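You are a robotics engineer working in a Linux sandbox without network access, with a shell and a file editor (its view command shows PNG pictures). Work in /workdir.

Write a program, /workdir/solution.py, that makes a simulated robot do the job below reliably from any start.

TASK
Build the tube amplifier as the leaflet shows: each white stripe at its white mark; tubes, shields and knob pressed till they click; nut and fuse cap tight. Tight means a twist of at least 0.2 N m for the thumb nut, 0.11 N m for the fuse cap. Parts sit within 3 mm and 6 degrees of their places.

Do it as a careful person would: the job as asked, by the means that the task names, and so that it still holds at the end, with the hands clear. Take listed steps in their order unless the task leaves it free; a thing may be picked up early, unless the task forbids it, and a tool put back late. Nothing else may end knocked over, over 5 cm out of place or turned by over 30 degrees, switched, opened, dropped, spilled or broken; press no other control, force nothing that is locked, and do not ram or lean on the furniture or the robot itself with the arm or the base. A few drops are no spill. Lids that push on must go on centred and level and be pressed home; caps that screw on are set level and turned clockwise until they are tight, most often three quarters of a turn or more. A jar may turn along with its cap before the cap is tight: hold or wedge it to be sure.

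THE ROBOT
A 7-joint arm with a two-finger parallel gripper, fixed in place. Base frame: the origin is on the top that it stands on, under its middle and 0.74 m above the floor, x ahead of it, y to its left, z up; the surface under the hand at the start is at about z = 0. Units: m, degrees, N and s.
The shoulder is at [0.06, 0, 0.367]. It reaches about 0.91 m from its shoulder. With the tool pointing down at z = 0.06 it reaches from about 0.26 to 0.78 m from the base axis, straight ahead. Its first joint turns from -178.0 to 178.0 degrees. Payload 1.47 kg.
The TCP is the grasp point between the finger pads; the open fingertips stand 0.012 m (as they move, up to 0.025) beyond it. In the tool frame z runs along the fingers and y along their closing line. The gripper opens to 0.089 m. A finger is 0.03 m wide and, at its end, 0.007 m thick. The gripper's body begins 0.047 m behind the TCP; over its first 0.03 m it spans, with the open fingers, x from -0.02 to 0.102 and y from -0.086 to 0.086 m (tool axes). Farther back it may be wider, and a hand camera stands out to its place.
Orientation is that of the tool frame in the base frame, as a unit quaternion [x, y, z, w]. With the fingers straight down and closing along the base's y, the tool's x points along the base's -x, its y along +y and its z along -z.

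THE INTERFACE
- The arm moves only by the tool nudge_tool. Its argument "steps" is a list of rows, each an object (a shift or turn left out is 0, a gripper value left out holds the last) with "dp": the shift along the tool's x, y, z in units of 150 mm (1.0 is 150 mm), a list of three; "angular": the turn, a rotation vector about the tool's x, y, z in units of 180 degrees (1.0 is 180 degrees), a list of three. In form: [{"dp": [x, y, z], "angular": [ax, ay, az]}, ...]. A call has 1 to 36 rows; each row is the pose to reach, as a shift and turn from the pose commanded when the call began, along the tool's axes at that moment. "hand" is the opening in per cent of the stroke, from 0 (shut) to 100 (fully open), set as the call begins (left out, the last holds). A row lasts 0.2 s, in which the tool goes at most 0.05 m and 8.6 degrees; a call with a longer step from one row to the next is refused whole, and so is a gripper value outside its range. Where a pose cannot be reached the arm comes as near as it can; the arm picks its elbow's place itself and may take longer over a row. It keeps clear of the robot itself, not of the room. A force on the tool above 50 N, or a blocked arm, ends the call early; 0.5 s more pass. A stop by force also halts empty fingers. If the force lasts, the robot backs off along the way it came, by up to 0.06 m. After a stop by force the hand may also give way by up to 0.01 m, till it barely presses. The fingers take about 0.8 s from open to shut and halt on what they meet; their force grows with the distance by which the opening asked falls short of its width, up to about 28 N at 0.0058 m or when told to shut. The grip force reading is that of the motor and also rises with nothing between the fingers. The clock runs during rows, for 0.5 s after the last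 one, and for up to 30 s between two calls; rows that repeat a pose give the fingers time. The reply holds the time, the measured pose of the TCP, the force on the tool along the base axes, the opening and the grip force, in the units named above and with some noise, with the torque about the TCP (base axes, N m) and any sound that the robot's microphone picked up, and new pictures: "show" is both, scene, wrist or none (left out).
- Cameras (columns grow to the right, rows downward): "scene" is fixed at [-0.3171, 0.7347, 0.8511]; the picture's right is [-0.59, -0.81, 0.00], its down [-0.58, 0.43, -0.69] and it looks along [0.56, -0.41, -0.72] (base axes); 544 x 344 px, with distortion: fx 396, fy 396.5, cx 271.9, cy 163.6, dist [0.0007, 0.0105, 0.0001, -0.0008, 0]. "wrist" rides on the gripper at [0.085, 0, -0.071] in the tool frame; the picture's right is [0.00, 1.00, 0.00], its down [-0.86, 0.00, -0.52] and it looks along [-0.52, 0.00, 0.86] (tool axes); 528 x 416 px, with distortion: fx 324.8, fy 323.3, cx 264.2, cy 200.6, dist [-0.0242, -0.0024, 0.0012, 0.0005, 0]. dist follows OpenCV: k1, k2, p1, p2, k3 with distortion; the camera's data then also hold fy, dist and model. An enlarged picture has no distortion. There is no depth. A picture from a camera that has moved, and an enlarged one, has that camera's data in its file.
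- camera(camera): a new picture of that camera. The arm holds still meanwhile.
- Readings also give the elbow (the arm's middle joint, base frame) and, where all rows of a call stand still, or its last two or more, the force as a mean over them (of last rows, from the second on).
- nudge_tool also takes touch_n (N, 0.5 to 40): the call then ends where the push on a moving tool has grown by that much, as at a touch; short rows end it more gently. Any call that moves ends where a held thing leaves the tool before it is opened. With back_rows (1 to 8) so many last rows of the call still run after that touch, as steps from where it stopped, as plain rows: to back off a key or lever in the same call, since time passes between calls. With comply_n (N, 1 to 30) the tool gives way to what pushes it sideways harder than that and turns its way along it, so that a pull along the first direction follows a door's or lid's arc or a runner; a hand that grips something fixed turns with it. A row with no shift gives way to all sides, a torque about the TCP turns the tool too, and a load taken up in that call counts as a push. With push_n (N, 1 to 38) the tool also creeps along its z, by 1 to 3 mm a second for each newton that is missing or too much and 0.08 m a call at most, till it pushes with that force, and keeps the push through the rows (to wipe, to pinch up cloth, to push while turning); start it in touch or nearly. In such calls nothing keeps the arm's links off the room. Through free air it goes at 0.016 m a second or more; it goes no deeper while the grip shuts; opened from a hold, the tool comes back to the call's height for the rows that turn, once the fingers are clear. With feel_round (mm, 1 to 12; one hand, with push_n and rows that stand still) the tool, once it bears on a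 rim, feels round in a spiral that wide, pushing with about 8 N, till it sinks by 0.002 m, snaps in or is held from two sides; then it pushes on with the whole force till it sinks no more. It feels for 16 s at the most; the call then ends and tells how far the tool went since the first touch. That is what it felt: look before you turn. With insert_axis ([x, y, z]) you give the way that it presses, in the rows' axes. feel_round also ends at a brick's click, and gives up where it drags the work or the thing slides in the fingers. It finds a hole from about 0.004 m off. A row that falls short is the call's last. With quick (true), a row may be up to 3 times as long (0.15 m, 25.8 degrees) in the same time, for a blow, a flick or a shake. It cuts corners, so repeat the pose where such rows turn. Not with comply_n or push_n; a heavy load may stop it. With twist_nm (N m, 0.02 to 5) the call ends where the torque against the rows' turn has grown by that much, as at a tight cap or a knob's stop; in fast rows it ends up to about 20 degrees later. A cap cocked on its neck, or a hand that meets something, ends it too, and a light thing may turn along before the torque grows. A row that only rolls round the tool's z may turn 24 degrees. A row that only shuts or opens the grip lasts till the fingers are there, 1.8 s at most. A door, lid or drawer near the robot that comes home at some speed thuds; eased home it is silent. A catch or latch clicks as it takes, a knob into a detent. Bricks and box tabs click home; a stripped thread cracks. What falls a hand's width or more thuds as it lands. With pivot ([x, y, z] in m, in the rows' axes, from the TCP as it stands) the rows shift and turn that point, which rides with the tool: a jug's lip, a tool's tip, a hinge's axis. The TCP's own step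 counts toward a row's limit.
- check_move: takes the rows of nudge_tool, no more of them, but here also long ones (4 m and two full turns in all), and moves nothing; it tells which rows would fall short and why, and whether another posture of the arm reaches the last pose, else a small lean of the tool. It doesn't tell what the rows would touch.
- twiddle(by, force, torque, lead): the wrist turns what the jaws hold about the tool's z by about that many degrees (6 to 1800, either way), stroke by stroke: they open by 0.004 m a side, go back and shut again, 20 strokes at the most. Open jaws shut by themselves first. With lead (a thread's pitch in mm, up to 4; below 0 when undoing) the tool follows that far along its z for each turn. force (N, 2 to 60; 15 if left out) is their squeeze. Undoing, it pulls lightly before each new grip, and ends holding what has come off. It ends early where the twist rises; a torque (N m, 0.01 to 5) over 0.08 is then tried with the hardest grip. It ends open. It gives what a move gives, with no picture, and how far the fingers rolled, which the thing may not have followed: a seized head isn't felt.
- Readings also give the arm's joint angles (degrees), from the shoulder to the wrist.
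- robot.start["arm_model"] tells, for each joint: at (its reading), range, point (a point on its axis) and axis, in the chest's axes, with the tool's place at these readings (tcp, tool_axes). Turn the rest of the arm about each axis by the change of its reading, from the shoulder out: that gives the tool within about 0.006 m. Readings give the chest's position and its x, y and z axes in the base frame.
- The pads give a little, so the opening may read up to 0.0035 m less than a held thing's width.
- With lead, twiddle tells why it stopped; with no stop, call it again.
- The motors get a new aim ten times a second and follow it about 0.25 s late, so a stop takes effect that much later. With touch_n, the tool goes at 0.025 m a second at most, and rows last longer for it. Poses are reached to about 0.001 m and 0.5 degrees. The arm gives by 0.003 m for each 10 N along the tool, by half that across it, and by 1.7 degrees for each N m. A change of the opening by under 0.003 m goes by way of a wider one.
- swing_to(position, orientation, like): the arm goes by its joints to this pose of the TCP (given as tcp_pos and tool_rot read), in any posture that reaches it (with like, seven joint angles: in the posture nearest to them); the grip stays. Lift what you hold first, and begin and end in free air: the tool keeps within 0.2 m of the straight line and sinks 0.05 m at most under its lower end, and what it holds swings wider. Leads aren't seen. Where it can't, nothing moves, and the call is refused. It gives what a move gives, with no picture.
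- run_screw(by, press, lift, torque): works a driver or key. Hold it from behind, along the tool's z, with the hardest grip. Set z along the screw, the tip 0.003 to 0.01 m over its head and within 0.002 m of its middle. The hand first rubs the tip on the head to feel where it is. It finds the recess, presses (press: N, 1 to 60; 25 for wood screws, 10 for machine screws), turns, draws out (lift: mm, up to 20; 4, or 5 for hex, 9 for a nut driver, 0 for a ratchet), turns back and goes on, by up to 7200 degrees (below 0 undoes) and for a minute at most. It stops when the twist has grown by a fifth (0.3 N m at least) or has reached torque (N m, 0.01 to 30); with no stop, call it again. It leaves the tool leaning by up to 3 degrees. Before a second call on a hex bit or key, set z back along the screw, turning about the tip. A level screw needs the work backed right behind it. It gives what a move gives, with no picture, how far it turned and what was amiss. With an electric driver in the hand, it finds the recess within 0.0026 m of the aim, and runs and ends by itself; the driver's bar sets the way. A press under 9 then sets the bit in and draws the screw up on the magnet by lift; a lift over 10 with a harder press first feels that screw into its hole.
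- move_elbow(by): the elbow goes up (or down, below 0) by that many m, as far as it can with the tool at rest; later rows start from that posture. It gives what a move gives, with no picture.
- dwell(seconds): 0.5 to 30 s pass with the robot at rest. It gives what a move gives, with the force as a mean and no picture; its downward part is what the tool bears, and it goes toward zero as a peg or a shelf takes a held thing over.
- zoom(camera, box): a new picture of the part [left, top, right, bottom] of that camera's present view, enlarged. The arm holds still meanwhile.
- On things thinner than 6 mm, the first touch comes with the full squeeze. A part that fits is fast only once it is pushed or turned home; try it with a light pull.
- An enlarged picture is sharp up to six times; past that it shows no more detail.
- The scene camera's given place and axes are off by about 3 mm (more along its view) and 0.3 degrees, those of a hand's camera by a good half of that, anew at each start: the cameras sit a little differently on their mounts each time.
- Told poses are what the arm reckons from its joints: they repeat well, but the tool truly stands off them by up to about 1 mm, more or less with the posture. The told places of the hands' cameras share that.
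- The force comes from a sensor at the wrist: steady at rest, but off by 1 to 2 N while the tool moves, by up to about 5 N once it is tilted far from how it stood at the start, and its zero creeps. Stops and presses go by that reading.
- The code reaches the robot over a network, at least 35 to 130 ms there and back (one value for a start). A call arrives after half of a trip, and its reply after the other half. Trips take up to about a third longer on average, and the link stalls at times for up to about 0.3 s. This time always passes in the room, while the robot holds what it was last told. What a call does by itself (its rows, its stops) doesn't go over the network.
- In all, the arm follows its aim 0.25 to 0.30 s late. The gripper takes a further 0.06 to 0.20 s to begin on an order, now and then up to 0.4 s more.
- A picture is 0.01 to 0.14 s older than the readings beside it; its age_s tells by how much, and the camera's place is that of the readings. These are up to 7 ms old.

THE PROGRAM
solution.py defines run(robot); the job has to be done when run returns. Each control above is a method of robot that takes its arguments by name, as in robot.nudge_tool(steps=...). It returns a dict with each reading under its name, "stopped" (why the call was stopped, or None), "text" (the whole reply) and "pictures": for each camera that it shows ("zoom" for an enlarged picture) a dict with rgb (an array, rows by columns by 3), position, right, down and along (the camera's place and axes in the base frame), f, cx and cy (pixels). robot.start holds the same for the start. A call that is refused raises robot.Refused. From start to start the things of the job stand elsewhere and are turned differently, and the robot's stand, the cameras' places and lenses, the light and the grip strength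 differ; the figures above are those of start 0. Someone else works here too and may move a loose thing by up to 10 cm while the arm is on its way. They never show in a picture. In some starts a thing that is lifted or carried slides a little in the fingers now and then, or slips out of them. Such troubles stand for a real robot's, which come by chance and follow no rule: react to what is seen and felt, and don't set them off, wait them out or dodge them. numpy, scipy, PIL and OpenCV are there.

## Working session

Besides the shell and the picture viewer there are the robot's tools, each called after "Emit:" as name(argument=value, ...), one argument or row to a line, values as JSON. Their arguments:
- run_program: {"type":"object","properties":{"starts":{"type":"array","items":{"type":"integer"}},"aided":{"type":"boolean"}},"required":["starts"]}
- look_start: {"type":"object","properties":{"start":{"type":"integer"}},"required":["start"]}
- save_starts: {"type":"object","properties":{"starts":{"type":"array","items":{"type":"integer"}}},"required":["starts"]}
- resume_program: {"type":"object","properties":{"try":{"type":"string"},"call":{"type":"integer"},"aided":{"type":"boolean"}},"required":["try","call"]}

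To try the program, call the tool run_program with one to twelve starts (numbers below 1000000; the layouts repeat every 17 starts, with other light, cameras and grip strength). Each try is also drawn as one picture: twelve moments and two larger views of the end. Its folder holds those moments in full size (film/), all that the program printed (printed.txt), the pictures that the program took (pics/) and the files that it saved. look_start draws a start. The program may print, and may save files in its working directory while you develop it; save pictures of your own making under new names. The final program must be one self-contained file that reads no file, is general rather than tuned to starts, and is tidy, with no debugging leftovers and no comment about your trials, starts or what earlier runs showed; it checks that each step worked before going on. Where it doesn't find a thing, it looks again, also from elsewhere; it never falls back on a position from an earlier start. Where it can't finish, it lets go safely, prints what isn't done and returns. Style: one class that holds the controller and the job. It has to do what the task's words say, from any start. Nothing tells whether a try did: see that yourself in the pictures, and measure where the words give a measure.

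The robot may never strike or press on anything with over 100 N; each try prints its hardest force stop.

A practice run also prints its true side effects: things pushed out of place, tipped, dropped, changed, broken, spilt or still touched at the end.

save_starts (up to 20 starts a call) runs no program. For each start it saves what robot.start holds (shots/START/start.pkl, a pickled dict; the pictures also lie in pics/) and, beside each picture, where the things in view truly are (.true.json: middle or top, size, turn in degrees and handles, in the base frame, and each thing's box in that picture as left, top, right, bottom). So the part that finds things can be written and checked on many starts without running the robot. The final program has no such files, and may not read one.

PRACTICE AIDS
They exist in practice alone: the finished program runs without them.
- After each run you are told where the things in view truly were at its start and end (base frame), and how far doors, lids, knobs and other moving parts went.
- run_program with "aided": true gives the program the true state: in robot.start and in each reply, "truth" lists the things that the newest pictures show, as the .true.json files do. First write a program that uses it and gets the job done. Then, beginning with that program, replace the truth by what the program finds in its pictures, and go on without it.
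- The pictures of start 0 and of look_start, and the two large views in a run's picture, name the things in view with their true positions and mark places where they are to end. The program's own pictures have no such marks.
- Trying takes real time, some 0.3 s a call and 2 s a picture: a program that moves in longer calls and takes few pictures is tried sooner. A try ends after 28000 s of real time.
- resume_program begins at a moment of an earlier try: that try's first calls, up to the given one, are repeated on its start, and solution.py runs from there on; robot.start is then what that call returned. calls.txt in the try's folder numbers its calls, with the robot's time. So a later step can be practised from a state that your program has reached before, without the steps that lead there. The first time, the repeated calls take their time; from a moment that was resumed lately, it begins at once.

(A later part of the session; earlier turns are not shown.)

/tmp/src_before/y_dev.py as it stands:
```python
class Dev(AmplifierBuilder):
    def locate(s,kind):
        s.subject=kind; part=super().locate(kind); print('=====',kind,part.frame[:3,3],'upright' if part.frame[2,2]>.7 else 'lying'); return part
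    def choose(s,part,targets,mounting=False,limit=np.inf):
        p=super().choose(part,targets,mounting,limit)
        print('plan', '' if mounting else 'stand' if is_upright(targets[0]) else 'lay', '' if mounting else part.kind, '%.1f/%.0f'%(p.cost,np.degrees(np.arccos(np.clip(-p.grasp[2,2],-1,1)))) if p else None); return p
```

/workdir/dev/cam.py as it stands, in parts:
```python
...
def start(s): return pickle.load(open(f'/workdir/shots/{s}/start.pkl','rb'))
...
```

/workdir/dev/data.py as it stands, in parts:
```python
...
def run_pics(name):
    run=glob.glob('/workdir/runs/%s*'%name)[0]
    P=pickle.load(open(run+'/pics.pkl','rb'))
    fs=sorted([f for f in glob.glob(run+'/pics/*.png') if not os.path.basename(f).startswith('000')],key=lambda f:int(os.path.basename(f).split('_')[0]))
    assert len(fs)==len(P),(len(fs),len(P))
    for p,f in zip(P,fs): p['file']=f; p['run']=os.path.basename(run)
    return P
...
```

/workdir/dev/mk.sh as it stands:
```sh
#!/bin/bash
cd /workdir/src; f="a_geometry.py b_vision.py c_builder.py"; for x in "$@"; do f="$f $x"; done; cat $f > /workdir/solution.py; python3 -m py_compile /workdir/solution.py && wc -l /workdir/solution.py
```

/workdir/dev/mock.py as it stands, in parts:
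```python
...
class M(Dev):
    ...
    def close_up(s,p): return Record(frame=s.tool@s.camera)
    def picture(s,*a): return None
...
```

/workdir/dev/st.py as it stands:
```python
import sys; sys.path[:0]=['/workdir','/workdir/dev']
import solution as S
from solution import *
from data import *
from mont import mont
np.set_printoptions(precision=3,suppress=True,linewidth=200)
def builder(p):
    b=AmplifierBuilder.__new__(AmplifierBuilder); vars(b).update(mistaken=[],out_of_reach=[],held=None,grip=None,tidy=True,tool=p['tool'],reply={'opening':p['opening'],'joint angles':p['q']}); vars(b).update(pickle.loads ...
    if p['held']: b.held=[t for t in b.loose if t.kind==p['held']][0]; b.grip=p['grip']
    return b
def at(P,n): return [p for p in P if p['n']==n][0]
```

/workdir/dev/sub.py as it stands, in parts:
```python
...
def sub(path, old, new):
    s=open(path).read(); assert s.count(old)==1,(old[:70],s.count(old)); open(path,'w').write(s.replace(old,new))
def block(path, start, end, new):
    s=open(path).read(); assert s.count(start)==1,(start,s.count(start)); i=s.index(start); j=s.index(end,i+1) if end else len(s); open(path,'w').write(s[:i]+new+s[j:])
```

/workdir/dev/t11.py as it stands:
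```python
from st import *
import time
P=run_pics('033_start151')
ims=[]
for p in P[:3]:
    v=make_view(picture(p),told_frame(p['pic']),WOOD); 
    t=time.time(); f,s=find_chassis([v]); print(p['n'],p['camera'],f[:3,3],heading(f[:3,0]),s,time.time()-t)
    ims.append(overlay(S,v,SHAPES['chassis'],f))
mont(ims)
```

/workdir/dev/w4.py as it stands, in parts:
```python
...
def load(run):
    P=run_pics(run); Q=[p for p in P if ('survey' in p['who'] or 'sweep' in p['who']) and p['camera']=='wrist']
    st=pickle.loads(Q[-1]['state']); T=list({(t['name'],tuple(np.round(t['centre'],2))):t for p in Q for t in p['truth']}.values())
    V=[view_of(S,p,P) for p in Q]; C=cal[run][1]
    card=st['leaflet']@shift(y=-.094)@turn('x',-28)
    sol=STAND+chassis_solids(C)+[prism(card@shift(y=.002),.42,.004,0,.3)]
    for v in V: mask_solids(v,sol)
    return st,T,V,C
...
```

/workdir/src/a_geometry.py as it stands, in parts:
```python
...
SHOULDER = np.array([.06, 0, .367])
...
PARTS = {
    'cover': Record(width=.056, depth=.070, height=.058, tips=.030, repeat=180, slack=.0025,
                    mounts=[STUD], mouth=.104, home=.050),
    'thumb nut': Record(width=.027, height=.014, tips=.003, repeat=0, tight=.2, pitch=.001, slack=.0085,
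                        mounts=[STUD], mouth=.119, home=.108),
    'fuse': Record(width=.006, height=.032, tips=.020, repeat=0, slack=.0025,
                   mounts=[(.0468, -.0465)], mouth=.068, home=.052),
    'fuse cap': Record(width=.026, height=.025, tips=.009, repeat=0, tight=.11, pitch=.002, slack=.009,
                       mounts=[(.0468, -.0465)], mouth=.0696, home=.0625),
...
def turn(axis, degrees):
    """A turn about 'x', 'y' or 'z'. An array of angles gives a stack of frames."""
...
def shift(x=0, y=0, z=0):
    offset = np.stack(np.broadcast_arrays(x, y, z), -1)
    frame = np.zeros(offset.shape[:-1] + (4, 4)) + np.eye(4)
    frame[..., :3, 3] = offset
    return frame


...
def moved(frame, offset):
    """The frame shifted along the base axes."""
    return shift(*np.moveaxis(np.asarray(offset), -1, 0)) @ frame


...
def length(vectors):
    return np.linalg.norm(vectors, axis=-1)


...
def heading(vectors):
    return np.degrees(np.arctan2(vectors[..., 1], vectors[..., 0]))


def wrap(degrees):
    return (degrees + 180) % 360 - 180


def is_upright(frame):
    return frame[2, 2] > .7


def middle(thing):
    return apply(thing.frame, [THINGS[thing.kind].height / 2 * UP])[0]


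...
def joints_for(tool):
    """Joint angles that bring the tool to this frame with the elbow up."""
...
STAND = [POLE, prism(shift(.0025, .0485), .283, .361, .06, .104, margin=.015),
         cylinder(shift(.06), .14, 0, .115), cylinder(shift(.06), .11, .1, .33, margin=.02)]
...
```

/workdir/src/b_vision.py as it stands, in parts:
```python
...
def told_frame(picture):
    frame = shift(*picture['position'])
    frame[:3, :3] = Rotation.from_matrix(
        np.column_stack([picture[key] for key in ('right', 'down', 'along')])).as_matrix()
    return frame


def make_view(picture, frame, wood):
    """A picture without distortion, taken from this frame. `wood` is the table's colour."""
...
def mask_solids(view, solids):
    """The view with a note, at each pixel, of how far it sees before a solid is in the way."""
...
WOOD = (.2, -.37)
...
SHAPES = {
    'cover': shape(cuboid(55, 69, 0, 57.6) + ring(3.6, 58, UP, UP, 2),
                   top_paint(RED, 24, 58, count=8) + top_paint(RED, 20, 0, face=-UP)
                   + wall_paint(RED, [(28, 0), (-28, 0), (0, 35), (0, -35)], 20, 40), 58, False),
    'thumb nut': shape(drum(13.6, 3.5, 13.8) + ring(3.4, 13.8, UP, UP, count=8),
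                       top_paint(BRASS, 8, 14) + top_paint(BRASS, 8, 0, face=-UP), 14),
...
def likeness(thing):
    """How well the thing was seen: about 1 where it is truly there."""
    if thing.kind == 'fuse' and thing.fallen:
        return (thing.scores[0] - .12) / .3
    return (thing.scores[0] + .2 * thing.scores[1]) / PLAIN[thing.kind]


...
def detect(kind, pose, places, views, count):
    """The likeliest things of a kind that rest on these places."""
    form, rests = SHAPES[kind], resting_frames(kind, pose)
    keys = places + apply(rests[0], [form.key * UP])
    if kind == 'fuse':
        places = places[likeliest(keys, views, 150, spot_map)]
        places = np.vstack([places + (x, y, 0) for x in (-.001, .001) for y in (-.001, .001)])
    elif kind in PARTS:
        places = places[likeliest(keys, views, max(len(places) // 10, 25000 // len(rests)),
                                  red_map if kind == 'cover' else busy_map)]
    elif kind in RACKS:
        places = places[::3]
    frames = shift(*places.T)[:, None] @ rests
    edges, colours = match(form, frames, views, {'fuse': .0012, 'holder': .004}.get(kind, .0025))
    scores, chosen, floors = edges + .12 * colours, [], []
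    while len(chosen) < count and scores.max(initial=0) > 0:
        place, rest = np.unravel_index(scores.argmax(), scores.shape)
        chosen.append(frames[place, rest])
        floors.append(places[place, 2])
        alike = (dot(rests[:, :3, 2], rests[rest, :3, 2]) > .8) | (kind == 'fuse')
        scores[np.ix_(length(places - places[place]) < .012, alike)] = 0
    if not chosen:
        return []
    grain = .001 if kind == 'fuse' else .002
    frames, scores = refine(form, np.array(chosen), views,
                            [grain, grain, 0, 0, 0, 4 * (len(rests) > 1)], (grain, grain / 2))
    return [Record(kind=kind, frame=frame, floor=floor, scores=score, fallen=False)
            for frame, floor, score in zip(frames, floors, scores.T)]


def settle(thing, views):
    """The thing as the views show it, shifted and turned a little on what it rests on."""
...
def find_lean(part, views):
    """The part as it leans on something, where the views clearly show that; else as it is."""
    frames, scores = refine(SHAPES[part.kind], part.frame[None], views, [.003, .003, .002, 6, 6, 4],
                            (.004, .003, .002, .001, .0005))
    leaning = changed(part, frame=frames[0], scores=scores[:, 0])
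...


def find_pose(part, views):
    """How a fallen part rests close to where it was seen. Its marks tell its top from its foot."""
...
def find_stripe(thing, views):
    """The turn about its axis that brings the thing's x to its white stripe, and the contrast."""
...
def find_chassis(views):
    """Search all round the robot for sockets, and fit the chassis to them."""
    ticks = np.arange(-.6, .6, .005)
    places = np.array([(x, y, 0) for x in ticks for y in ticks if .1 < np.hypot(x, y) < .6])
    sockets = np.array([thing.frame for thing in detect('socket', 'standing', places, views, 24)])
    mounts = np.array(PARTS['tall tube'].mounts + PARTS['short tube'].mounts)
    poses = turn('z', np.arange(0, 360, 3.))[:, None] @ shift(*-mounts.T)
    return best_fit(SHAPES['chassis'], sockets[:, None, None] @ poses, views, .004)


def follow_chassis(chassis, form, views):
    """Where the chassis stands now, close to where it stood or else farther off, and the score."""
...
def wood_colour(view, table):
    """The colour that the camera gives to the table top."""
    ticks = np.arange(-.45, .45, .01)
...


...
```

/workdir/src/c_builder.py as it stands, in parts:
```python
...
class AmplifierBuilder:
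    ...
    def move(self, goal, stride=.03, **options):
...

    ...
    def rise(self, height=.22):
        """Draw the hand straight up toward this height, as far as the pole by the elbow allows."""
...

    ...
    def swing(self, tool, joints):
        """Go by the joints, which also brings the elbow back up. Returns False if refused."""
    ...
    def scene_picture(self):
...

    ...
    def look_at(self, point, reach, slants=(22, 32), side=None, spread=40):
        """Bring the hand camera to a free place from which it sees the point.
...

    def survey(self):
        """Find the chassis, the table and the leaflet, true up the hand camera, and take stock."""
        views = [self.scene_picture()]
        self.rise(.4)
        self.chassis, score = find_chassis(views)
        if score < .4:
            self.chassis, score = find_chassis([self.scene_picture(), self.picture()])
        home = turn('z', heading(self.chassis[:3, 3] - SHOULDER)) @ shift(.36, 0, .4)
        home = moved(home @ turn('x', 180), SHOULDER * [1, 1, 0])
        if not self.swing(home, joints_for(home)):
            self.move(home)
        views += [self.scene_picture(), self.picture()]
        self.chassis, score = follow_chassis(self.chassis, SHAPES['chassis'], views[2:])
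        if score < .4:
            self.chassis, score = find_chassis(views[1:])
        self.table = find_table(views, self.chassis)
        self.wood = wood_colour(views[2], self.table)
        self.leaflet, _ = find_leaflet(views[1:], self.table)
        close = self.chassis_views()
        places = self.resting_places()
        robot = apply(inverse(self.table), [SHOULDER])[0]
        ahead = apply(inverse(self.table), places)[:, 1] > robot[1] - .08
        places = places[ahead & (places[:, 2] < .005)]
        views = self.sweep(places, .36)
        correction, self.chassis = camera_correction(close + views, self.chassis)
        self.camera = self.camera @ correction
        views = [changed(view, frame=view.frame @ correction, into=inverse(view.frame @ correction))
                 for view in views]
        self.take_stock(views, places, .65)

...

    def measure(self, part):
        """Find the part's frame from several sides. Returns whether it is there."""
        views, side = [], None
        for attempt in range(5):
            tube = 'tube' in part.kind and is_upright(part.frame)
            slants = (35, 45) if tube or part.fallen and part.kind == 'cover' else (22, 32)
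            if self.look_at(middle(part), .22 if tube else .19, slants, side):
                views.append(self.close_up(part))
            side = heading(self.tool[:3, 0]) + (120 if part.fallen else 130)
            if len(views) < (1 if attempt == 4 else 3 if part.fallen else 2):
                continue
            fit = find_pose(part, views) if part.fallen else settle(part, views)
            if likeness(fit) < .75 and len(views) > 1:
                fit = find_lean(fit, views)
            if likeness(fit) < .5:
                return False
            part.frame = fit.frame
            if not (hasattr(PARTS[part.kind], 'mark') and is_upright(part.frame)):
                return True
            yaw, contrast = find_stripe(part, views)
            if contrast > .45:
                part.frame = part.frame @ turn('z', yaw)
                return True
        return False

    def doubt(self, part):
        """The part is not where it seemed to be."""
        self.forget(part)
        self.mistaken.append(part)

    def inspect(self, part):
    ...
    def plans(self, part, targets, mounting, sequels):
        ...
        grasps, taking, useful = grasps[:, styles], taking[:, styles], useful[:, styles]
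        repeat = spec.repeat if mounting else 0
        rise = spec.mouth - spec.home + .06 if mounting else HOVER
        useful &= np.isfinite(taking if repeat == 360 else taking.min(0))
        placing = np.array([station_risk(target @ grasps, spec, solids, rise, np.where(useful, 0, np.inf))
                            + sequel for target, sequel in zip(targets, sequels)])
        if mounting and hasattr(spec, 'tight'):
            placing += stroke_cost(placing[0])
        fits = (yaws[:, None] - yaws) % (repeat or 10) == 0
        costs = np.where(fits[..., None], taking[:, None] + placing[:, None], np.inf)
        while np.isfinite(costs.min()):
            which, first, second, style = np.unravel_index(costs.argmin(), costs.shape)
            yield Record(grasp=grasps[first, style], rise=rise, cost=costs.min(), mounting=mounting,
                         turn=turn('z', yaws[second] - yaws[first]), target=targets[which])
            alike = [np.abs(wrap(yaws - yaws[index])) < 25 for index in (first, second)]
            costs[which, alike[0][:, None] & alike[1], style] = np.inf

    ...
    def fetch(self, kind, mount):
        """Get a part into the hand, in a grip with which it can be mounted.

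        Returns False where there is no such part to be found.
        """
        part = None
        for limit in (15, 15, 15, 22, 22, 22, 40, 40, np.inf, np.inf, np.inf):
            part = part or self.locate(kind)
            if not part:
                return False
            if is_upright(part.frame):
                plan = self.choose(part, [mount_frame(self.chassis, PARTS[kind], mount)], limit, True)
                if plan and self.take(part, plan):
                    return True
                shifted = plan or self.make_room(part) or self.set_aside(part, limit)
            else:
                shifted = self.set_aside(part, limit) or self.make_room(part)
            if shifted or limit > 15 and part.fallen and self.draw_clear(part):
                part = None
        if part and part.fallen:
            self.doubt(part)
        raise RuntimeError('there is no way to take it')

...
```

```bash
cd /workdir; cat src/z_log.py src/y_dev.py src/y_aided.py src/y_stress.py; cat dev/lg.sh dev/sub.py dev/mall.sh
```

```text
# ===== development harness =====
import pickle, time
class Logged:
    def __init__(s, robot):
        s.r = robot; s.Refused = robot.Refused; s.start = robot.start; s.n = 0; s.truth = robot.start.get('truth', []); s.pics = []; s.owner = None; s.limit = globals().get('LIMIT', 1700)
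    def __getattr__(s, name):
        def call(**k):
            import inspect
            who = '/'.join([f.function for f in inspect.stack(0)[1:7] if f.function not in ('follow', 'call', 'build', 'run', 'picture', 'close_up', 'fit', 'fetch', 'persist', 'prepare', '<module>', '_run_code', 'run_path', '_run_module_code', 'move')][:3][::-1])
            s.n += 1
            if s.owner and s.owner.reply['time_s'] > s.start['time_s'] + s.limit: raise SystemError('dev time limit')
            try: r = getattr(s.r, name)(**k)
            except s.Refused as e:
                print(s.n, who, name, 'REFUSED', str(e)[:200]); raise
            extra = [l[:60 if name != 'check_move' and l.startswith('stopped') else 170] for l in r['text'].split('\n') if l and not l.startswith(('time_s', 'tcp_pos', 'tool_rot', 'contact_force', 'moment', 'opening', 'finger_force', 'joint', 'elbow', 'chest', 'stops so', 'truth', 'mean f', 'pic'))]
            if name in ('camera', 'zoom'):
                s.truth = r.get('truth', []); o = s.owner
                p = list(r['pictures'].values())[0]
                s.pics.append(dict(n=s.n, who=who, pic={a: b for a, b in p.items() if a != 'rgb'}, camera=k['camera'], truth=s.truth, tool=o.tool.copy(), opening=o.reply['opening'], held=o.held and o.held.kind, grip=o.grip, q=o.reply['joint angles'],
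                                   subject=getattr(o, 'subject', None), mount=o.camera, state=pickle.dumps(dict(chassis=o.chassis, table=o.table, leaflet=o.leaflet, loose=o.loose, fitted=o.fitted, camera=o.camera, wood=o.wood))))
                print(s.n, who, name)
            elif name == 'check_move':
                print(s.n, who, 'check', extra)
            else:
                print(s.n, who, len(k.get('steps', [])), {a: (round(b, 2) if isinstance(b, float) else b) for a, b in k.items() if a not in ('steps', 'insert_axis', 'position', 'orientation', 'like', 'pivot')} or '', 't%.0f' % r['time_s'], 'p', *np.round(np.array(r['tcp_pos']) * 1000, 1), 'F', *r['contact_force'], 'Mz', r['moment'][2], 'o%.1f' % (1000 * r['opening']), 'q', *np.round(r['joint angles']).astype(int), extra or '')
            return r
        return call
    def save(s):
        pickle.dump(s.pics, open('pics.pkl', 'wb'))
def run(robot):
    np.set_printoptions(precision=4, suppress=True, linewidth=200)
    log = Logged(robot)
    b = globals().get('Dev', AmplifierBuilder)(log); log.owner = b
    import contextlib
    try:
        with open('log.txt', 'w') as f, contextlib.redirect_stdout(f): b.build()
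    except SystemError as e: print(e)
    finally:
        print(*[l[:150] for l in open('log.txt') if l.startswith(('All', 'Not', 'NO ', 'survey:', 'TROUBLE') + tuple(k + ':' for k in PARTS))][:12], sep='', end='')
        print(*[l[:40] + l[l.find('[\'the'):][:60] + '\n' for l in open('log.txt') if 'leant' in l][:3], end='')
        import resource; log.save(); print('cpu', round(time.process_time()), 'MB', resource.getrusage(0).ru_maxrss // 1000, 'calls', log.n, 'pics', len(log.pics), 'robot time', b.reply['time_s'])
import sys
def _spy(name, text, callers=None):
    inner = globals()[name]
    def outer(*a, **k):
        r = inner(*a, **k); who = sys._getframe(1).f_code.co_name
        if callers is None or who in callers: print(who, text(r, *a, **k))
        return r
    globals()[name] = outer
def _fit(r, p, v): return f'{p.kind} {r.scores} like {likeness(r):.2f} moved {((r.frame - p.frame)[:3, 3] * 1000).round(1)} axis {r.frame[:3, 2].round(2)}'
_spy('settle', _fit, ('measure', 'check_place')); _spy('find_pose', _fit)
_spy('find_stripe', lambda r, p, v: f'stripe {r[0]:.1f} {r[1]:.2f}')
_spy('find_grip', lambda r, k, t, g, v: f'{k} {((r - g)[:3, 3] * 1000).round(1)} {np.degrees(rotation_vector(r @ inverse(g))).round(1)}')
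_spy('follow_chassis', lambda r, c, f, v: f'{r[1]:.2f} {((inverse(c) @ r[0])[:2, 3] * 1000).round(1)} {heading((inverse(c) @ r[0])[:3, 0]):.2f}')
_spy('match', lambda r, *a: f'edges {r[0].max():.2f}', ('judge_seat',))
_spy('judge_seat', lambda r, p, v: f'{p.kind} {r[0]} {r[1] and round(r[1], 1)} az {wrap(heading(v.frame[:3, 3] - p.frame[:3, 3]) - heading(p.frame[:3, 0])):.0f}'); _spy('find_lean', _fit)
class Dev(AmplifierBuilder):
    def locate(s,kind):
        s.subject=kind; part=super().locate(kind)
        if part: print('=====',kind,part.frame[:3,3],'upright' if part.frame[2,2]>.7 else 'lying' if part.frame[2,2]>-.7 else 'overturned')
        return part
    def choose(s,part,targets,limit=np.inf,mounting=False,**k):
        p=super().choose(part,targets,limit,mounting,**k)
        print('plan', '' if mounting else 'stand' if is_upright(targets[0]) else 'lay', '' if mounting else part.kind, '%.1f/%.0f'%(p.cost,np.degrees(np.arccos(np.clip(-p.grasp[2,2],-1,1)))) if p else None); return p
    def take_stock(s,views,places,least):
        old=list(s.loose); super().take_stock(views,places,least)
        print('stock',len(views),least,*[f'{t.kind} {likeness(t):.2f} {(middle(t)*1000).round()}' for t in s.loose if not any(t is o for o in old)],'missing',s.missing())
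    def where(s,target): print('height',s.held.kind,round(s.height_over(target)*1000,1),s.clicked,((s.tool@s.grip-target)[:2,3]@s.chassis[:2,:2]*1000).round(1))
    def lower(s,target,mouth): super().lower(target,mouth); s.where(target)
    def press_home(s,target,mouth):
        n=s.reply['time_s']
        try: super().press_home(target,mouth)
        finally:
            if s.held and 'first touch' in s.reply['text']: s.where(target)
    def tighten(s,pivot,torque):
        r=super().tighten(pivot,torque); print('tight',round(r,3),s.reply['moment'],s.reply['finger_force']); return r
    def unplug(s,part,error): print('UNPLUG',part.kind,round(error,1)); super().unplug(part,error)

KIND={'transformer cover':'cover','thumb nut':'thumb nut','fuse block':'block','fuse':'fuse','fuse cap':'fuse cap','amplifier knob':'knob','tall vacuum tube':'tall tube','short vacuum tube':'short tube','tube shield':'shield','tube holder':'holder'}

class Dev(Dev):
    def drop(s,mount):
        rnd=s.rnd; plan=s.plan; part=s.held
        way=s.route(s.tool,moved(plan.target@plan.turn,plan.rise*UP)@inverse(s.grip),s.spheres(),part)
        share=rnd.uniform(-.4,.6); path=np.vstack([line(s.tool,way.across[0],8),way.across]); k=int(max(share,0)*len(path))
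        if share<0: s.move(moved(s.tool,share*.15*UP)); path=line(s.tool,moved(s.tool,.04*UP),6)
        if k>1: s.follow(path[:k])
        print('DROP',part.kind,round(share,2),s.tool[:3,3],s.reply['time_s']); s.held=None
        s.follow(path[max(k-1,0):max(k-1,0)+6],.015,hand=percent(s.reply['opening']+.012)); s.held=part
        s.fingers(0)
    def mount(s,mount):
        if s.todo: s.todo=False; s.drop(mount)
        print('GOT',s.held.kind,s.reply['time_s']); s.put_back()
    def inspect(s,part):
        ok=s.measure(part); c=[t for t in s.robot.truth if KIND.get(t['name'])==part.kind]
        if c: t=min(c,key=lambda t:length(t['centre']-middle(part))); print('  truth',part.kind,ok,'tilt',t.get('tilt'),'mine',round(np.degrees(np.arccos(part.frame[2,2].clip(-1,1)))),'err',((middle(part)-t['centre'])*1000).round(1))
        if ok: return True
        s.doubt(part); s.search(middle(part)); return False
    def build(s):
        s.rnd=np.random.default_rng(int(s.robot.start['pictures']['wrist']['rgb'].astype(int).sum()))
        s.survey(); s.surveyed=True
        kinds=['cover','thumb nut','fuse','fuse cap','knob','shield',s.rnd.choice(['tall tube','short tube'])]; s.rnd.shuffle(kinds)
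        for kind in kinds:
            s.todo=True; kind=str(kind); t=s.reply['time_s']
            ok=s.fit3(kind); print('All' if ok else 'Not',kind,round(s.reply['time_s']-t))
            if not ok:
                if s.held: s.fingers(s.reply['opening']+PLAY); s.rise()
                break
    def fit3(s,kind):
        trouble=None
        for attempt in range(4):
            try:
                if trouble: s.recover(False)
                if not s.fetch(kind,PARTS[kind].mounts[0]): return False
                s.mount(None); return True
            except RuntimeError as e:
                trouble=e; print(('' if attempt else ' ')+f'{kind}: {e}')
                if 'nowhere' in str(e): break
        return False
#!/bin/bash
# lg.sh RUN : summary lines of a log
grep -vE '^[0-9]+ |^stroke' runs/$1*/log.txt | cut -c1-${2:-170}
A,B,C='/workdir/src/a_geometry.py','/workdir/src/b_vision.py','/workdir/src/c_builder.py'
def sub(path, old, new):
    s=open(path).read(); assert s.count(old)==1,(old[:70],s.count(old)); open(path,'w').write(s.replace(old,new))
def block(path, start, end, new):
    s=open(path).read(); assert s.count(start)==1,(start,s.count(start)); i=s.index(start); j=s.index(end,i+1) if end else len(s); open(path,'w').write(s[:i]+new+s[j:])
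cd /workdir; export OMP_NUM_THREADS=1 OPENBLAS_NUM_THREADS=1; timeout 500 python3 dev/mock.py 0 1 2 3 4 5 6 7 8 > /tmp/m1 2>&1 & timeout 500 python3 dev/mock.py 9 10 11 12 13 14 15 16 > /tmp/m2 2>&1; wait; cat /tmp/m1 /tmp/m2 | sed 's/  */ /g; s/plan //g'
```

```bash
cd /workdir; dev/mk.sh y_aided.py; cat dev/data.py; cat > dev/t12.py <<'E'
from st import *
import glob,pickle,time
for d in sorted(glob.glob('shots/*'),key=lambda s:int(s.split('/')[1])):
    st=pickle.load(open(d+'/start.pkl','rb')); tr=json.load(open(glob.glob(d+'/pics/*scene.true.json')[0]))
    tr=tr if isinstance(tr,list) else tr.get('things',tr)
    c=[t for t in tr if 'chassis' in t['name'] or t['name']=='amplifier']
    out=[]
    for cam in ('scene','wrist'):
        p=st['pictures'][cam]; v=make_view(p,told_frame(p),WOOD)
        for vv in (v,mask_solids(v,STAND)) if cam=='scene' else (v,):
            try: f,s=find_chassis([vv]); out.append('%.2f (%4d %4d %4d)'%(s,*f[:2,3]*1000,heading(f[:3,0])))
            except Exception as e: out.append(str(e)[:20])
    print(d.split('/')[1].rjust(2),'tcp b %4d r %.2f'%(heading(np.array(st['tcp_pos'])-SHOULDER),length((np.array(st['tcp_pos'])-SHOULDER)[:2])),*out, c and ((np.array(c[0]['centre'][:2])*1000).round(), round(heading(np.array(c[0]['centre'])-SHOULDER))),flush=True)
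E
python3 dev/t12.py
```

```text
2054 /workdir/solution.py
import pickle,glob,cv2,numpy as np,json,os,sys
def run_pics(name):
    run=glob.glob('/workdir/runs/%s*'%name)[0]
    P=pickle.load(open(run+'/pics.pkl','rb'))
    fs=sorted([f for f in glob.glob(run+'/pics/*.png') if not os.path.basename(f).startswith('000')],key=lambda f:int(os.path.basename(f).split('_')[0]))
    assert len(fs)==len(P),(len(fs),len(P))
    for p,f in zip(P,fs): p['file']=f; p['run']=os.path.basename(run)
    return P
def picture(p): return {**p['pic'],'rgb':cv2.imread(p['file'])[...,::-1].copy()}
def allpics(pattern='016_*'):
    return [p for r in sorted(glob.glob('/workdir/runs/'+pattern)) if os.path.exists(r+'/pics.pkl') for p in run_pics(os.path.basename(r))]
def overlay(S,view,form,frame,gam=.6,im=None,col=(0,255,0)):
    if im is None:
        rgb=np.exp(view.tone[...,2:]+np.dstack([view.tone[...,0],0*view.limit,view.tone[...,1]]))-8; im=(255*(rgb/np.percentile(rgb,99.5)).clip(0,1)**gam).astype(np.uint8)[...,::-1].copy()
        im[view.limit<.01]//=2; im[...,0][view.limit<.01]+=60
    if form is None: return im
    e=S.apply(S.inverse(frame),[view.frame[:3,3]])[0]
    if form.is_round: frame=frame@S.turn('z',S.heading(e)); e=S.apply(S.inverse(frame),[view.frame[:3,3]])[0]
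    p,t,n1,n2=np.split(form.edges,4,1); ok=(S.dot(e-p,n1)>0)|(S.dot(e-p,n2)>0); t=S.unit(t)*.0008
    a=S.project(view,S.apply(frame,p-t))[0]; b=S.project(view,S.apply(frame,p+t))[0]
    for u,v in zip(a[ok],b[ok]):
        if np.abs(u).max()<5000: cv2.line(im,tuple(np.int32(u*16)),tuple(np.int32(v*16)),col,1,cv2.LINE_AA,4)
    return im
_wood={}
def view_of(S,p,P,calibrated=True,hand=True):
    if p['run'] not in _wood and 'mount' in p: _wood[p['run']]=pickle.loads([x for x in P if x['run']==p['run']][-1]['state'])['wood']
    if p['run'] not in _wood:
        q=[x for x in P if x['run']==p['run'] and x['camera']=='wrist'][0]; v=S.make_view(picture(q),S.told_frame(q['pic']),(0,0)); st=pickle.loads(q['state'])
        g=S.apply(st['table'],[[x,y,0] for x in np.arange(-.45,.45,.01) for y in np.arange(-.2,.2,.01)])
        c=S.sample(v.tone,S.project(v,g)[0],np.nan); c=c[np.isfinite(c[:,0])]; c=c[c[:,1]<np.percentile(c[:,1],50)]; _wood[p['run']]=np.median(c,0)[:2]
    cal=pickle.load(open('/workdir/dev/cal.pkl','rb')).get(p['run']) if calibrated and p['camera']=='wrist' else None
    F=S.told_frame(p['pic'])
    if p['camera']=='wrist': F=p['tool']@(p['mount'] if 'mount' in p else S.shift(.085,0,-.071)@S.turn('y',-31.17)@S.turn('z',90)@(cal[0] if cal else np.eye(4)))
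    v=S.make_view(picture(p),F,_wood[p['run']])
    if p['camera']=='wrist' and hand: S.mask_hand(v,p['tool'],p['opening'])
    return v

def subject_truth(S,p,v,k=None):
    k=k or p['subject']; c=[t for t in p['truth'] if S.KIND.get(t['name'])==k]
    if not c: return None
    if p['held']: return min(c,key=lambda t:S.length(t['centre']-p['tool'][:3,3]))
    return min(c,key=lambda t:S.length(S.project(v,[t['centre']])[0][0]-v.size/2))
 0 tcp b   58 r 0.44 0.71 ( 237  182  -86) 0.75 ( 237  182  -86) 0.68 ( 231  185  -86) (array([233., 184.]), 47)
 1 tcp b  -14 r 0.40 0.81 ( 330  -16 -139) 0.81 ( 330  -16 -139) 0.46 ( 328  -16 -137) (array([328., -16.]), -3)
 2 tcp b   -5 r 0.40 0.75 ( 230 -100 -130) 0.77 ( 230 -100 -130) 0.17 ( 520 -203   45) (array([ 231., -110.]), -33)
 3 tcp b  -56 r 0.43 0.74 ( 261 -103 -141) 0.76 ( 261 -103 -141) 0.33 ( 260 -106 -141) (array([ 259., -105.]), -28)
 4 tcp b   24 r 0.35 0.80 ( 253   88  -97) 0.80 ( 253   88  -97) 0.40 ( 258   85  -95) (array([255.,  85.]), 24)
 5 tcp b  -26 r 0.45 0.74 ( 324  -85 -125) 0.74 ( 324  -85 -125) 0.31 ( 390  -16   53) (array([325., -98.]), -20)
 6 tcp b    3 r 0.40 0.81 ( 297  -67 -144) 0.81 ( 297  -67 -144) 0.25 ( 359  -84  -65) (array([295., -67.]), -16)
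 7 tcp b  -20 r 0.41 0.69 ( 265   57  -89) 0.69 ( 265   57  -89) 0.23 ( 525    4   90) (array([270.,  60.]), 16)
 8 tcp b   29 r 0.42 0.76 ( 286  -41 -129) 0.76 ( 286  -41 -129) 0.30 ( 345  -87 -128) (array([284., -35.]), -9)
 9 tcp b   -1 r 0.33 0.70 ( 238 -120 -129) 0.72 ( 238 -120 -129) 0.30 ( 283  -57 -128) (array([ 240., -116.]), -33)
10 tcp b  -18 r 0.39 0.47 (   4 -253  173) 0.50 (   4 -253  173) 0.20 ( 462 -393 -116) (array([  27., -238.]), -98)
11 tcp b   93 r 0.52 0.72 ( 236  189  -94) 0.74 ( 236  189  -94) 0.45 ( 239  186  -94) (array([239., 187.]), 46)
12 tcp b  -41 r 0.47 0.76 ( 343  -35 -125) 0.76 ( 343  -35 -125) 0.37 ( 342  -42 -124) (array([344., -42.]), -8)
13 tcp b  -42 r 0.37 0.77 ( 265  -64 -125) 0.76 ( 265  -64 -125) 0.66 ( 272  -59 -125) (array([272., -58.]), -15)
14 tcp b    0 r 0.38 0.69 ( 324 -121 -134) 0.69 ( 324 -121 -134) 0.68 ( 324 -108 -134) (array([ 324., -105.]), -22)
15 tcp b   37 r 0.49 0.72 ( 290  138  -23) 0.73 ( 291  138  -23) 0.14 ( 333   58 -112) (array([292., 134.]), 30)
16 tcp b  104 r 0.49 0.71 ( 218  295  -89) 0.72 ( 218  295  -89) 0.67 ( 214  293  -89) (array([217., 295.]), 62)
29 tcp b    1 r 0.40 0.75 ( 344  -38 -125) 0.75 ( 344  -38 -125) 0.51 ( 341  -43 -124) (array([344., -42.]), -8)
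46 tcp b  -23 r 0.45 0.76 ( 342  -55 -124) 0.76 ( 342  -55 -124) 0.45 ( 407   39   55) (array([344., -42.]), -8)
63 tcp b   27 r 0.44 0.76 ( 333  -46 -124) 0.76 ( 333  -46 -124) 0.53 ( 345  -42 -125) (array([344., -42.]), -8)
```

```bash
cd /workdir; python3 dev/t11.py; head -12 runs/033_start151/log.txt | cut -c1-220; python3 - <<'E'
import sys; sys.path[:0]=['/workdir/dev']
from st import *
for r in range(144,152):
    P=run_pics('033_start%d'%r); s=pickle.loads(P[-1]['state']); print(r,r%17,s['chassis'][:3,3],heading(s['chassis'][:3,0]),P[0]['pic']['position'])
import glob
for d in (15,10):
    st=pickle.load(open('shots/%d/start.pkl'%d,'rb')); print(d,st['pictures']['scene']['position'])
E
```

```text
1 scene [-0.087  0.071  0.   ] -90.05566663278398 0.2826273562799703 0.365602970123291
3 scene [-0.161  0.073  0.   ] -87.21797067257971 0.2864094956814149 0.35834431648254395
4 wrist [ 0.291  0.135 -0.   ] -22.65283320455321 0.49883301817166903 0.45517563819885254
1 survey/scene_picture camera
2 survey/rise 5  t2 p 381.4 336.8 400.4 F -0.1 -0.2 -0.5 Mz 0.0 o88.8 q 40 -3 6 108 0 75 -134 
3 survey/scene_picture camera
4 survey camera
5 survey/swing swing_to REFUSED it found no way there; nothing moved
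6 survey 24  t7 p -33.5 196.0 400.1 F 0.1 0.0 -0.2 Mz 0.0 o88.8 q 94 -56 13 146 11 89 -68 ["out of reach, approached as far as the arm can: row 16 (row 16: the arm would meet the robot's body; short by 0.029 m and 1.0 de
7 survey/scene_picture camera
8 survey camera
survey 0.09 [-31.7  54.4] -12.39
survey: the chassis is not seen well enough
9 recover/rise 2  t38 p -32.9 196.5 419.6 F -0.2 0.1 -0.3 Mz 0.0 o88.8 q 93 -54 13 142 10 92 -68 
10 survey/scene_picture camera
144 8 [ 0.283 -0.034  0.   ] -129.76689009114892 [0.457 0.698 0.854]
145 9 [ 0.249 -0.12   0.   ] -124.57250921642488 [0.42  0.622 0.717]
146 10 [ 0.028 -0.238  0.   ] 172.58518033989702 [0.053 0.115 1.079]
147 11 [0.239 0.187 0.   ] -93.88422346133994 [-0.543  0.96   0.951]
148 12 [ 0.344 -0.041 -0.   ] -124.78390675739355 [0.527 0.758 0.711]
149 13 [ 0.287 -0.066  0.   ] -116.18527722542873 [0.501 0.9   0.364]
150 14 [ 0.323 -0.104  0.   ] -134.55563210971846 [0.4   0.806 0.753]
151 15 [0.291 0.134 0.   ] -23.323104388699683 [-1.344  0.439  0.619]
15 [-0.423  0.36   0.793]
10 [1.153 0.447 0.577]
```

```bash
cd /workdir; cp -r src dev/src_bak_0310; python3 - <<'E'
import sys; sys.path[:0]=['/workdir/dev']
from sub import *
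sub(A,"pitch=.002, slack=.009,","pitch=.002, slack=.0078,")
sub(B,"scores=score, fallen=False)","scores=score, fallen=False, hidden=False)")
sub(B,"""    ticks = np.arange(-.6, .6, .005)
""","""    ticks, views = np.arange(-.6, .6, .005), [mask_solids(view, STAND) for view in views]
""")
block(C,"    def survey(self):","        self.table = find_table",'''    def look_down(self, bearing):
        """The hand camera's view from high up, in this direction from the shoulder."""
        tool = turn('z', np.clip(bearing, -130, 80)) @ shift(.36, 0, .4) @ turn('x', 180)
        tool = moved(tool, SHOULDER * [1, 1, 0])
        if not self.swing(tool, joints_for(tool)):
            self.move(tool)
        return self.picture()

    def survey(self):
        """Find the chassis, the table and the leaflet, true up the hand camera, and take stock."""
        views = [self.scene_picture()]
        self.rise(.4)
        self.chassis, score = find_chassis(views)
        for bearing in heading(self.tool[:3, 3] - SHOULDER) + np.array([0, -60, 60, -120]):
            if score < .4:
                self.chassis, score = find_chassis([self.look_down(bearing)])
        if score < .4:
            raise RuntimeError('the chassis is not found')
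        above = self.look_down(heading(self.chassis[:3, 3] - SHOULDER))
        views += [self.scene_picture(), above]
        self.chassis, _ = max(follow_chassis(self.chassis, SHAPES['chassis'], [above]),
                              find_chassis([above]), key=lambda fit: fit[1])
''')
sub(C,"self.wood = wood_colour(views[2], self.table)","self.wood = wood_colour(above, self.table)")
block(C,"    def measure(self, part):","    def doubt(",'''    def measure(self, part):
        """Find the part's frame from several sides. Returns whether it is there.

        A standing part whose stripe shows from no side is noted as hidden.
        """
        views, side, part.hidden = [], None, False
        for attempt in range(5):
            tube = 'tube' in part.kind and is_upright(part.frame)
            low = tube and attempt < 3 or part.fallen and part.kind == 'cover'
            if self.look_at(middle(part), .22 if tube else .19, (35, 45) if low else (22, 32), side):
                views.append(self.close_up(part))
            side = heading(self.tool[:3, 0]) + (120 if part.fallen else 130)
            if len(views) < (1 if attempt == 4 else 3 if part.fallen else 2):
                continue
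            fit = find_pose(part, views) if part.fallen else settle(part, views)
            if likeness(fit) < .75 and len(views) > 1:
                fit = find_lean(fit, views)
            if likeness(fit) < .5:
                return False
            part.frame, part.hidden = fit.frame, False
            if not (hasattr(PARTS[part.kind], 'mark') and is_upright(part.frame)):
                return True
            yaw, contrast = find_stripe(part, views)
            if contrast > (.45 if attempt < 3 else .3):
                part.frame = part.frame @ turn('z', yaw)
                return True
            part.hidden = True
        return part.hidden

''')
sub(C,"""        fits = (yaws[:, None] - yaws) % (repeat or 10) == 0
""","""        turns = yaws - yaws[:, None]
        fits = turns % (repeat or 10) == 0
        if part.hidden:
            fits &= np.abs(wrap(turns - heading(part.frame[:3, 0]))) > 100
""")
sub(C,"""            if is_upright(part.frame):
                plan = self.choose""","""            if is_upright(part.frame) and not part.hidden:
                plan = self.choose""")
E
sed -i "s/'LIMIT', 1700/'LIMIT', 1400/" src/z_log.py
grep -n "Record(kind" src/*.py dev/mock.py; cat dev/mock.py | head -80
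```

```text
src/a_geometry.py:406:            solids = solids + [solid_of(Record(kind=kind, frame=target))] * (kind != 'fuse') * (
src/b_vision.py:428:    return [Record(kind=kind, frame=frame, floor=floor, scores=score, fallen=False, hidden=False)
src/y_drops.py:40:                ghost=Record(kind=part.kind,frame=shift(*c)@shift(z=-spec.height/2),scores=[1,0]); side=None
dev/mock.py:37:        for k in s.missing(): s.loose.append(Record(kind=k,frame=shift(*s.free_spots(None,1)[0])))
import sys,io,contextlib,time,copy,glob,re; sys.path[:0]=['/workdir','/workdir/dev']
import solution as S
from solution import *
from cam import start
from data import *
class Mock:
    class Refused(Exception): pass
    def __init__(s,k):
        s.start=start(k); s.T=shift(*s.start['tcp_pos']); s.T[:3,:3]=Rotation.from_quat(s.start['tool_rot']).as_matrix(); s.o=.089; s.t=0; s.b=None; s.turns=0
    def rep(s,stopped=None,text=''):
        return dict(tcp_pos=s.T[:3,3].tolist(),tool_rot=Rotation.from_matrix(s.T[:3,:3]).as_quat().tolist(),opening=s.o,stopped=stopped,text=text,time_s=s.t,pictures={**s.start['pictures'],'zoom':s.start['pictures']['wrist']},contact_force=[0,0,0],finger_force=0,moment=[0,0,.5*(s.turns==0)],**{'joint angles':[0]*7})
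    def nudge_tool(s,steps,hand=None,**k):
        assert 0<len(steps)<=36
        if hand is not None: s.o=hand*.00089 if hand else s.b.w
        T0=s.T; prev=np.eye(4); Pv=shift(*k.get('pivot',(0,0,0)))
        for r in steps:
            D=Pv@shift(*(np.array(r.get('dp',[0,0,0]))*.15))@spin(np.array(r.get('angular',[0,0,0]))*np.pi)@inverse(Pv)
            e=inverse(prev)@D; assert length(e[:3,3])<.05; prev=D; s.T=T0@D; s.t+=.2
        s.t+=.6
        if 'push_n' in k: return s.rep(text='heard: snap')
        if 'twist_nm' in k:
            s.turns+=len(steps)*8
            if s.turns>500: s.turns=0; return s.rep('twist')
        return s.rep()
    def swing_to(s,position,orientation,like):
        s.T=shift(*position); s.T[:3,:3]=Rotation.from_quat(orientation).as_matrix(); s.t+=3
        return s.rep()
    def check_move(s,steps): return s.rep(text='ok')
    def camera(s,**k): return s.rep()
    zoom=camera
def layout(k):
    run=os.path.basename(glob.glob('/workdir/runs/0[12][90]_start%d'%(68+k))[0]); return pickle.loads(pickle.load(open('/workdir/runs/'+run+'/pics.pkl','rb'))[-1]['state'])
class M(Dev):
    def survey(s):
        st=layout(s.k%17); s.chassis,s.table,s.leaflet,s.loose=st['chassis'],st['table'],st['leaflet'],st['loose']; s.rnd=np.random.default_rng(s.k)
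        home=turn('z',heading(s.chassis[:3,3]-SHOULDER)); home=moved(home@shift(.36,0,.4)@turn('x',180),SHOULDER*[1,1,0]); s.swing(home,joints_for(home))
        for k in s.missing(): s.loose.append(Record(kind=k,frame=shift(*s.free_spots(None,1)[0])))
        for t in s.loose: t.scores=[1,0]; t.fallen=False; t.floor=t.frame[2,3] if is_upright(t.frame) else 0.
        if os.environ.get('SWEEP'):
            pl=s.resting_places(); v=s.sweep(pl[pl[:,2]==0],.36); n=sum(sees(mask_solids(x,s.surroundings(*s.loose)),[middle(t) for t in s.loose]).astype(int) for x in v); print('sweep',len(v),'%.0fs'%s.robot.t,n); raise KeyError
    def grasp(s,tool,width,*a): s.w=width; return super().grasp(tool,width,*a)
    def inspect(s,part):
        if not s.look_at(middle(part),.2,(22,32)): print('NOLOOK')
        return True
    def put_down(s,t,fl):
        p=s.held; lying=not is_upright(p.frame); super().put_down(t,fl)
        if lying and (is_upright(p.frame) or not p.fallen): p.frame=p.frame@turn('z',s.rnd.uniform(0,360))
    def check_place(s,p): return True
    def check_grip(s): pass
    def check_chassis(s,v): return 0
    def close_up(s,p): return Record(frame=s.tool@s.camera)
    def picture(s,*a): return None
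    def resists_a_pull(s): return True
    def search(s,c): print('SEARCH')
def _seat(p,v):
    az=wrap(heading(v.frame[:3,3]-middle(p))-heading(p.frame[:3,0]))
    if 'tube' not in p.kind: return True,0
    if abs(az)>30: print('az%.0f'%az)
    return True,0 if abs(az)<45 else None
S.judge_seat=_seat
S.settle=lambda t,v: changed(t,scores=[0,0])
if __name__=='__main__':
  for k in map(int,sys.argv[1:]):
    r=Mock(k%17); b=M(r); b.k=k; r.b=b; t=time.time(); f=io.StringIO()
    try:
        with contextlib.redirect_stdout(f): b.build()
    except KeyError: pass
    L=[l for l in f.getvalue().split('\n') if not l.startswith(('[','height','stroke','stock','rack','twist','tight'))]
    txt=' '.join((l.split('[')[0] if l[:3]=='===' else l).replace('===== ','| ') for l in L)
    txt=txt.replace('thumb ','').replace(' tube','').replace('fuse cap','cap'); txt=re.sub(r'drag cost (\d+\.\d)\d*',r'drag \1',txt); txt=re.sub(r'slide costs \[.*?\]','',txt)
    print(k,'%.0fs cpu, %.0f robot'%(time.time()-t,r.t),txt[:int(os.environ.get("W",600))],flush=True)
```

```bash
cd /workdir; sed -i 's/t.fallen=False; /t.fallen=t.hidden=False; /' dev/mock.py; dev/mk.sh; awk 'length>100{print FILENAME":"FNR": "length": "$0}' src/[abc]_*.py; python3 -m pyflakes solution.py 2>&1 | head; python3 -m pycodestyle --version 2>&1 | head -1
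```

```text
2066 /workdir/solution.py
src/a_geometry.py:32: 104:     'thumb nut': Record(width=.027, height=.014, tips=.003, repeat=0, tight=.2, pitch=.001, slack=.0085,
src/a_geometry.py:36: 104:     'fuse cap': Record(width=.026, height=.025, tips=.009, repeat=0, tight=.11, pitch=.002, slack=.0078,
src/a_geometry.py:220: 106:     return spec.width if grip is not None and abs(grip[1, 1]) < .7 else getattr(spec, 'depth', spec.width)
src/a_geometry.py:370: 102:     """Adds the risk of setting a part down from `rise` at these tool frames, or else of taking it."""
src/a_geometry.py:383: 101:             worst[left] = np.maximum(worst[left], cost.clip(max=12 if up and rise is None else None))
src/b_vision.py:82: 102:     nearest = cv2.resize(np.float32(nearest), view.limit.shape[::-1], interpolation=cv2.INTER_NEAREST)
src/b_vision.py:120: 101:             for out, along, _ in turn('z', np.arange(count) * 360 / count)[:, :3, :3].swapaxes(1, 2)]
src/b_vision.py:248: 107: MARKS = {kind: shape(edges, top_paint(GREY, 0, 0), 0, kind not in ('cover', 'shield')) for kind, edges in {
src/b_vision.py:308: 102:         alike = np.clip(1.5 * (red * a + blue * b), -.5, 1) - np.abs(red * b - blue * a).clip(.3, 1.3)
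src/b_vision.py:509: 103:     offsets = np.array(list(itertools.product(np.linspace(-1, 1, 7), repeat=3))) * [.0015, .0015, .003]
src/b_vision.py:552: 102:     return best_fit(SHAPES['leaflet'], table @ places @ turn('z', np.arange(-12, 13, 2)), views, .008)
src/c_builder.py:233: 104:         off_axis, by_fingers = np.degrees(np.arccos(along)), down > np.where(abs(right) < .18, .29, .04)
src/c_builder.py:394: 104:                 if (length((top - centre)[:2]) < radius and any(sees(view, [top])[0] for view in masked)
src/c_builder.py:411: 101:             if self.look_at(middle(part), .22 if tube else .19, (35, 45) if low else (22, 32), side):
src/c_builder.py:519: 106:         placing = np.array([station_risk(target @ grasps, spec, solids, rise, np.where(useful, 0, np.inf))
src/c_builder.py:632: 103:         others = [solid_of(thing) for thing in self.loose if thing.kind in PARTS and thing is not part]
src/c_builder.py:647: 101:             sequels.append(station_risk(frame @ grasps, PARTS[part.kind], solids, costs=costs).min())
src/c_builder.py:648: 111:         return moved(np.array(frames), (.007 if part.fallen else 0) * UP), np.array(sequels) - min(*sequels, 9)
src/c_builder.py:724: 102:         tools = (shift(*under[:2], outline[:, 2].max() + fingertip(0)) @ ways[:, None] @ shift(aheads)
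src/c_builder.py:727: 101:         costs = risk(np.array([tools, ends, moved(tools, .04 * UP)]), hand_spheres(0), solids).max(0)
src/c_builder.py:887: 102:                 plan = self.choose(part, [mount_frame(self.chassis, PARTS[kind], mount)], limit, True)
src/c_builder.py:915: 103:             if error is not None and abs(error) < allowed and (self.clicked or hasattr(spec, 'slack')):
src/c_builder.py:930: 102:         self.fitted.append(changed(part, frame=target, floor=target[2, 3], fallen=False, mount=mount))
python3.13: No module named pyflakes
python3.13: No module named pycodestyle
```

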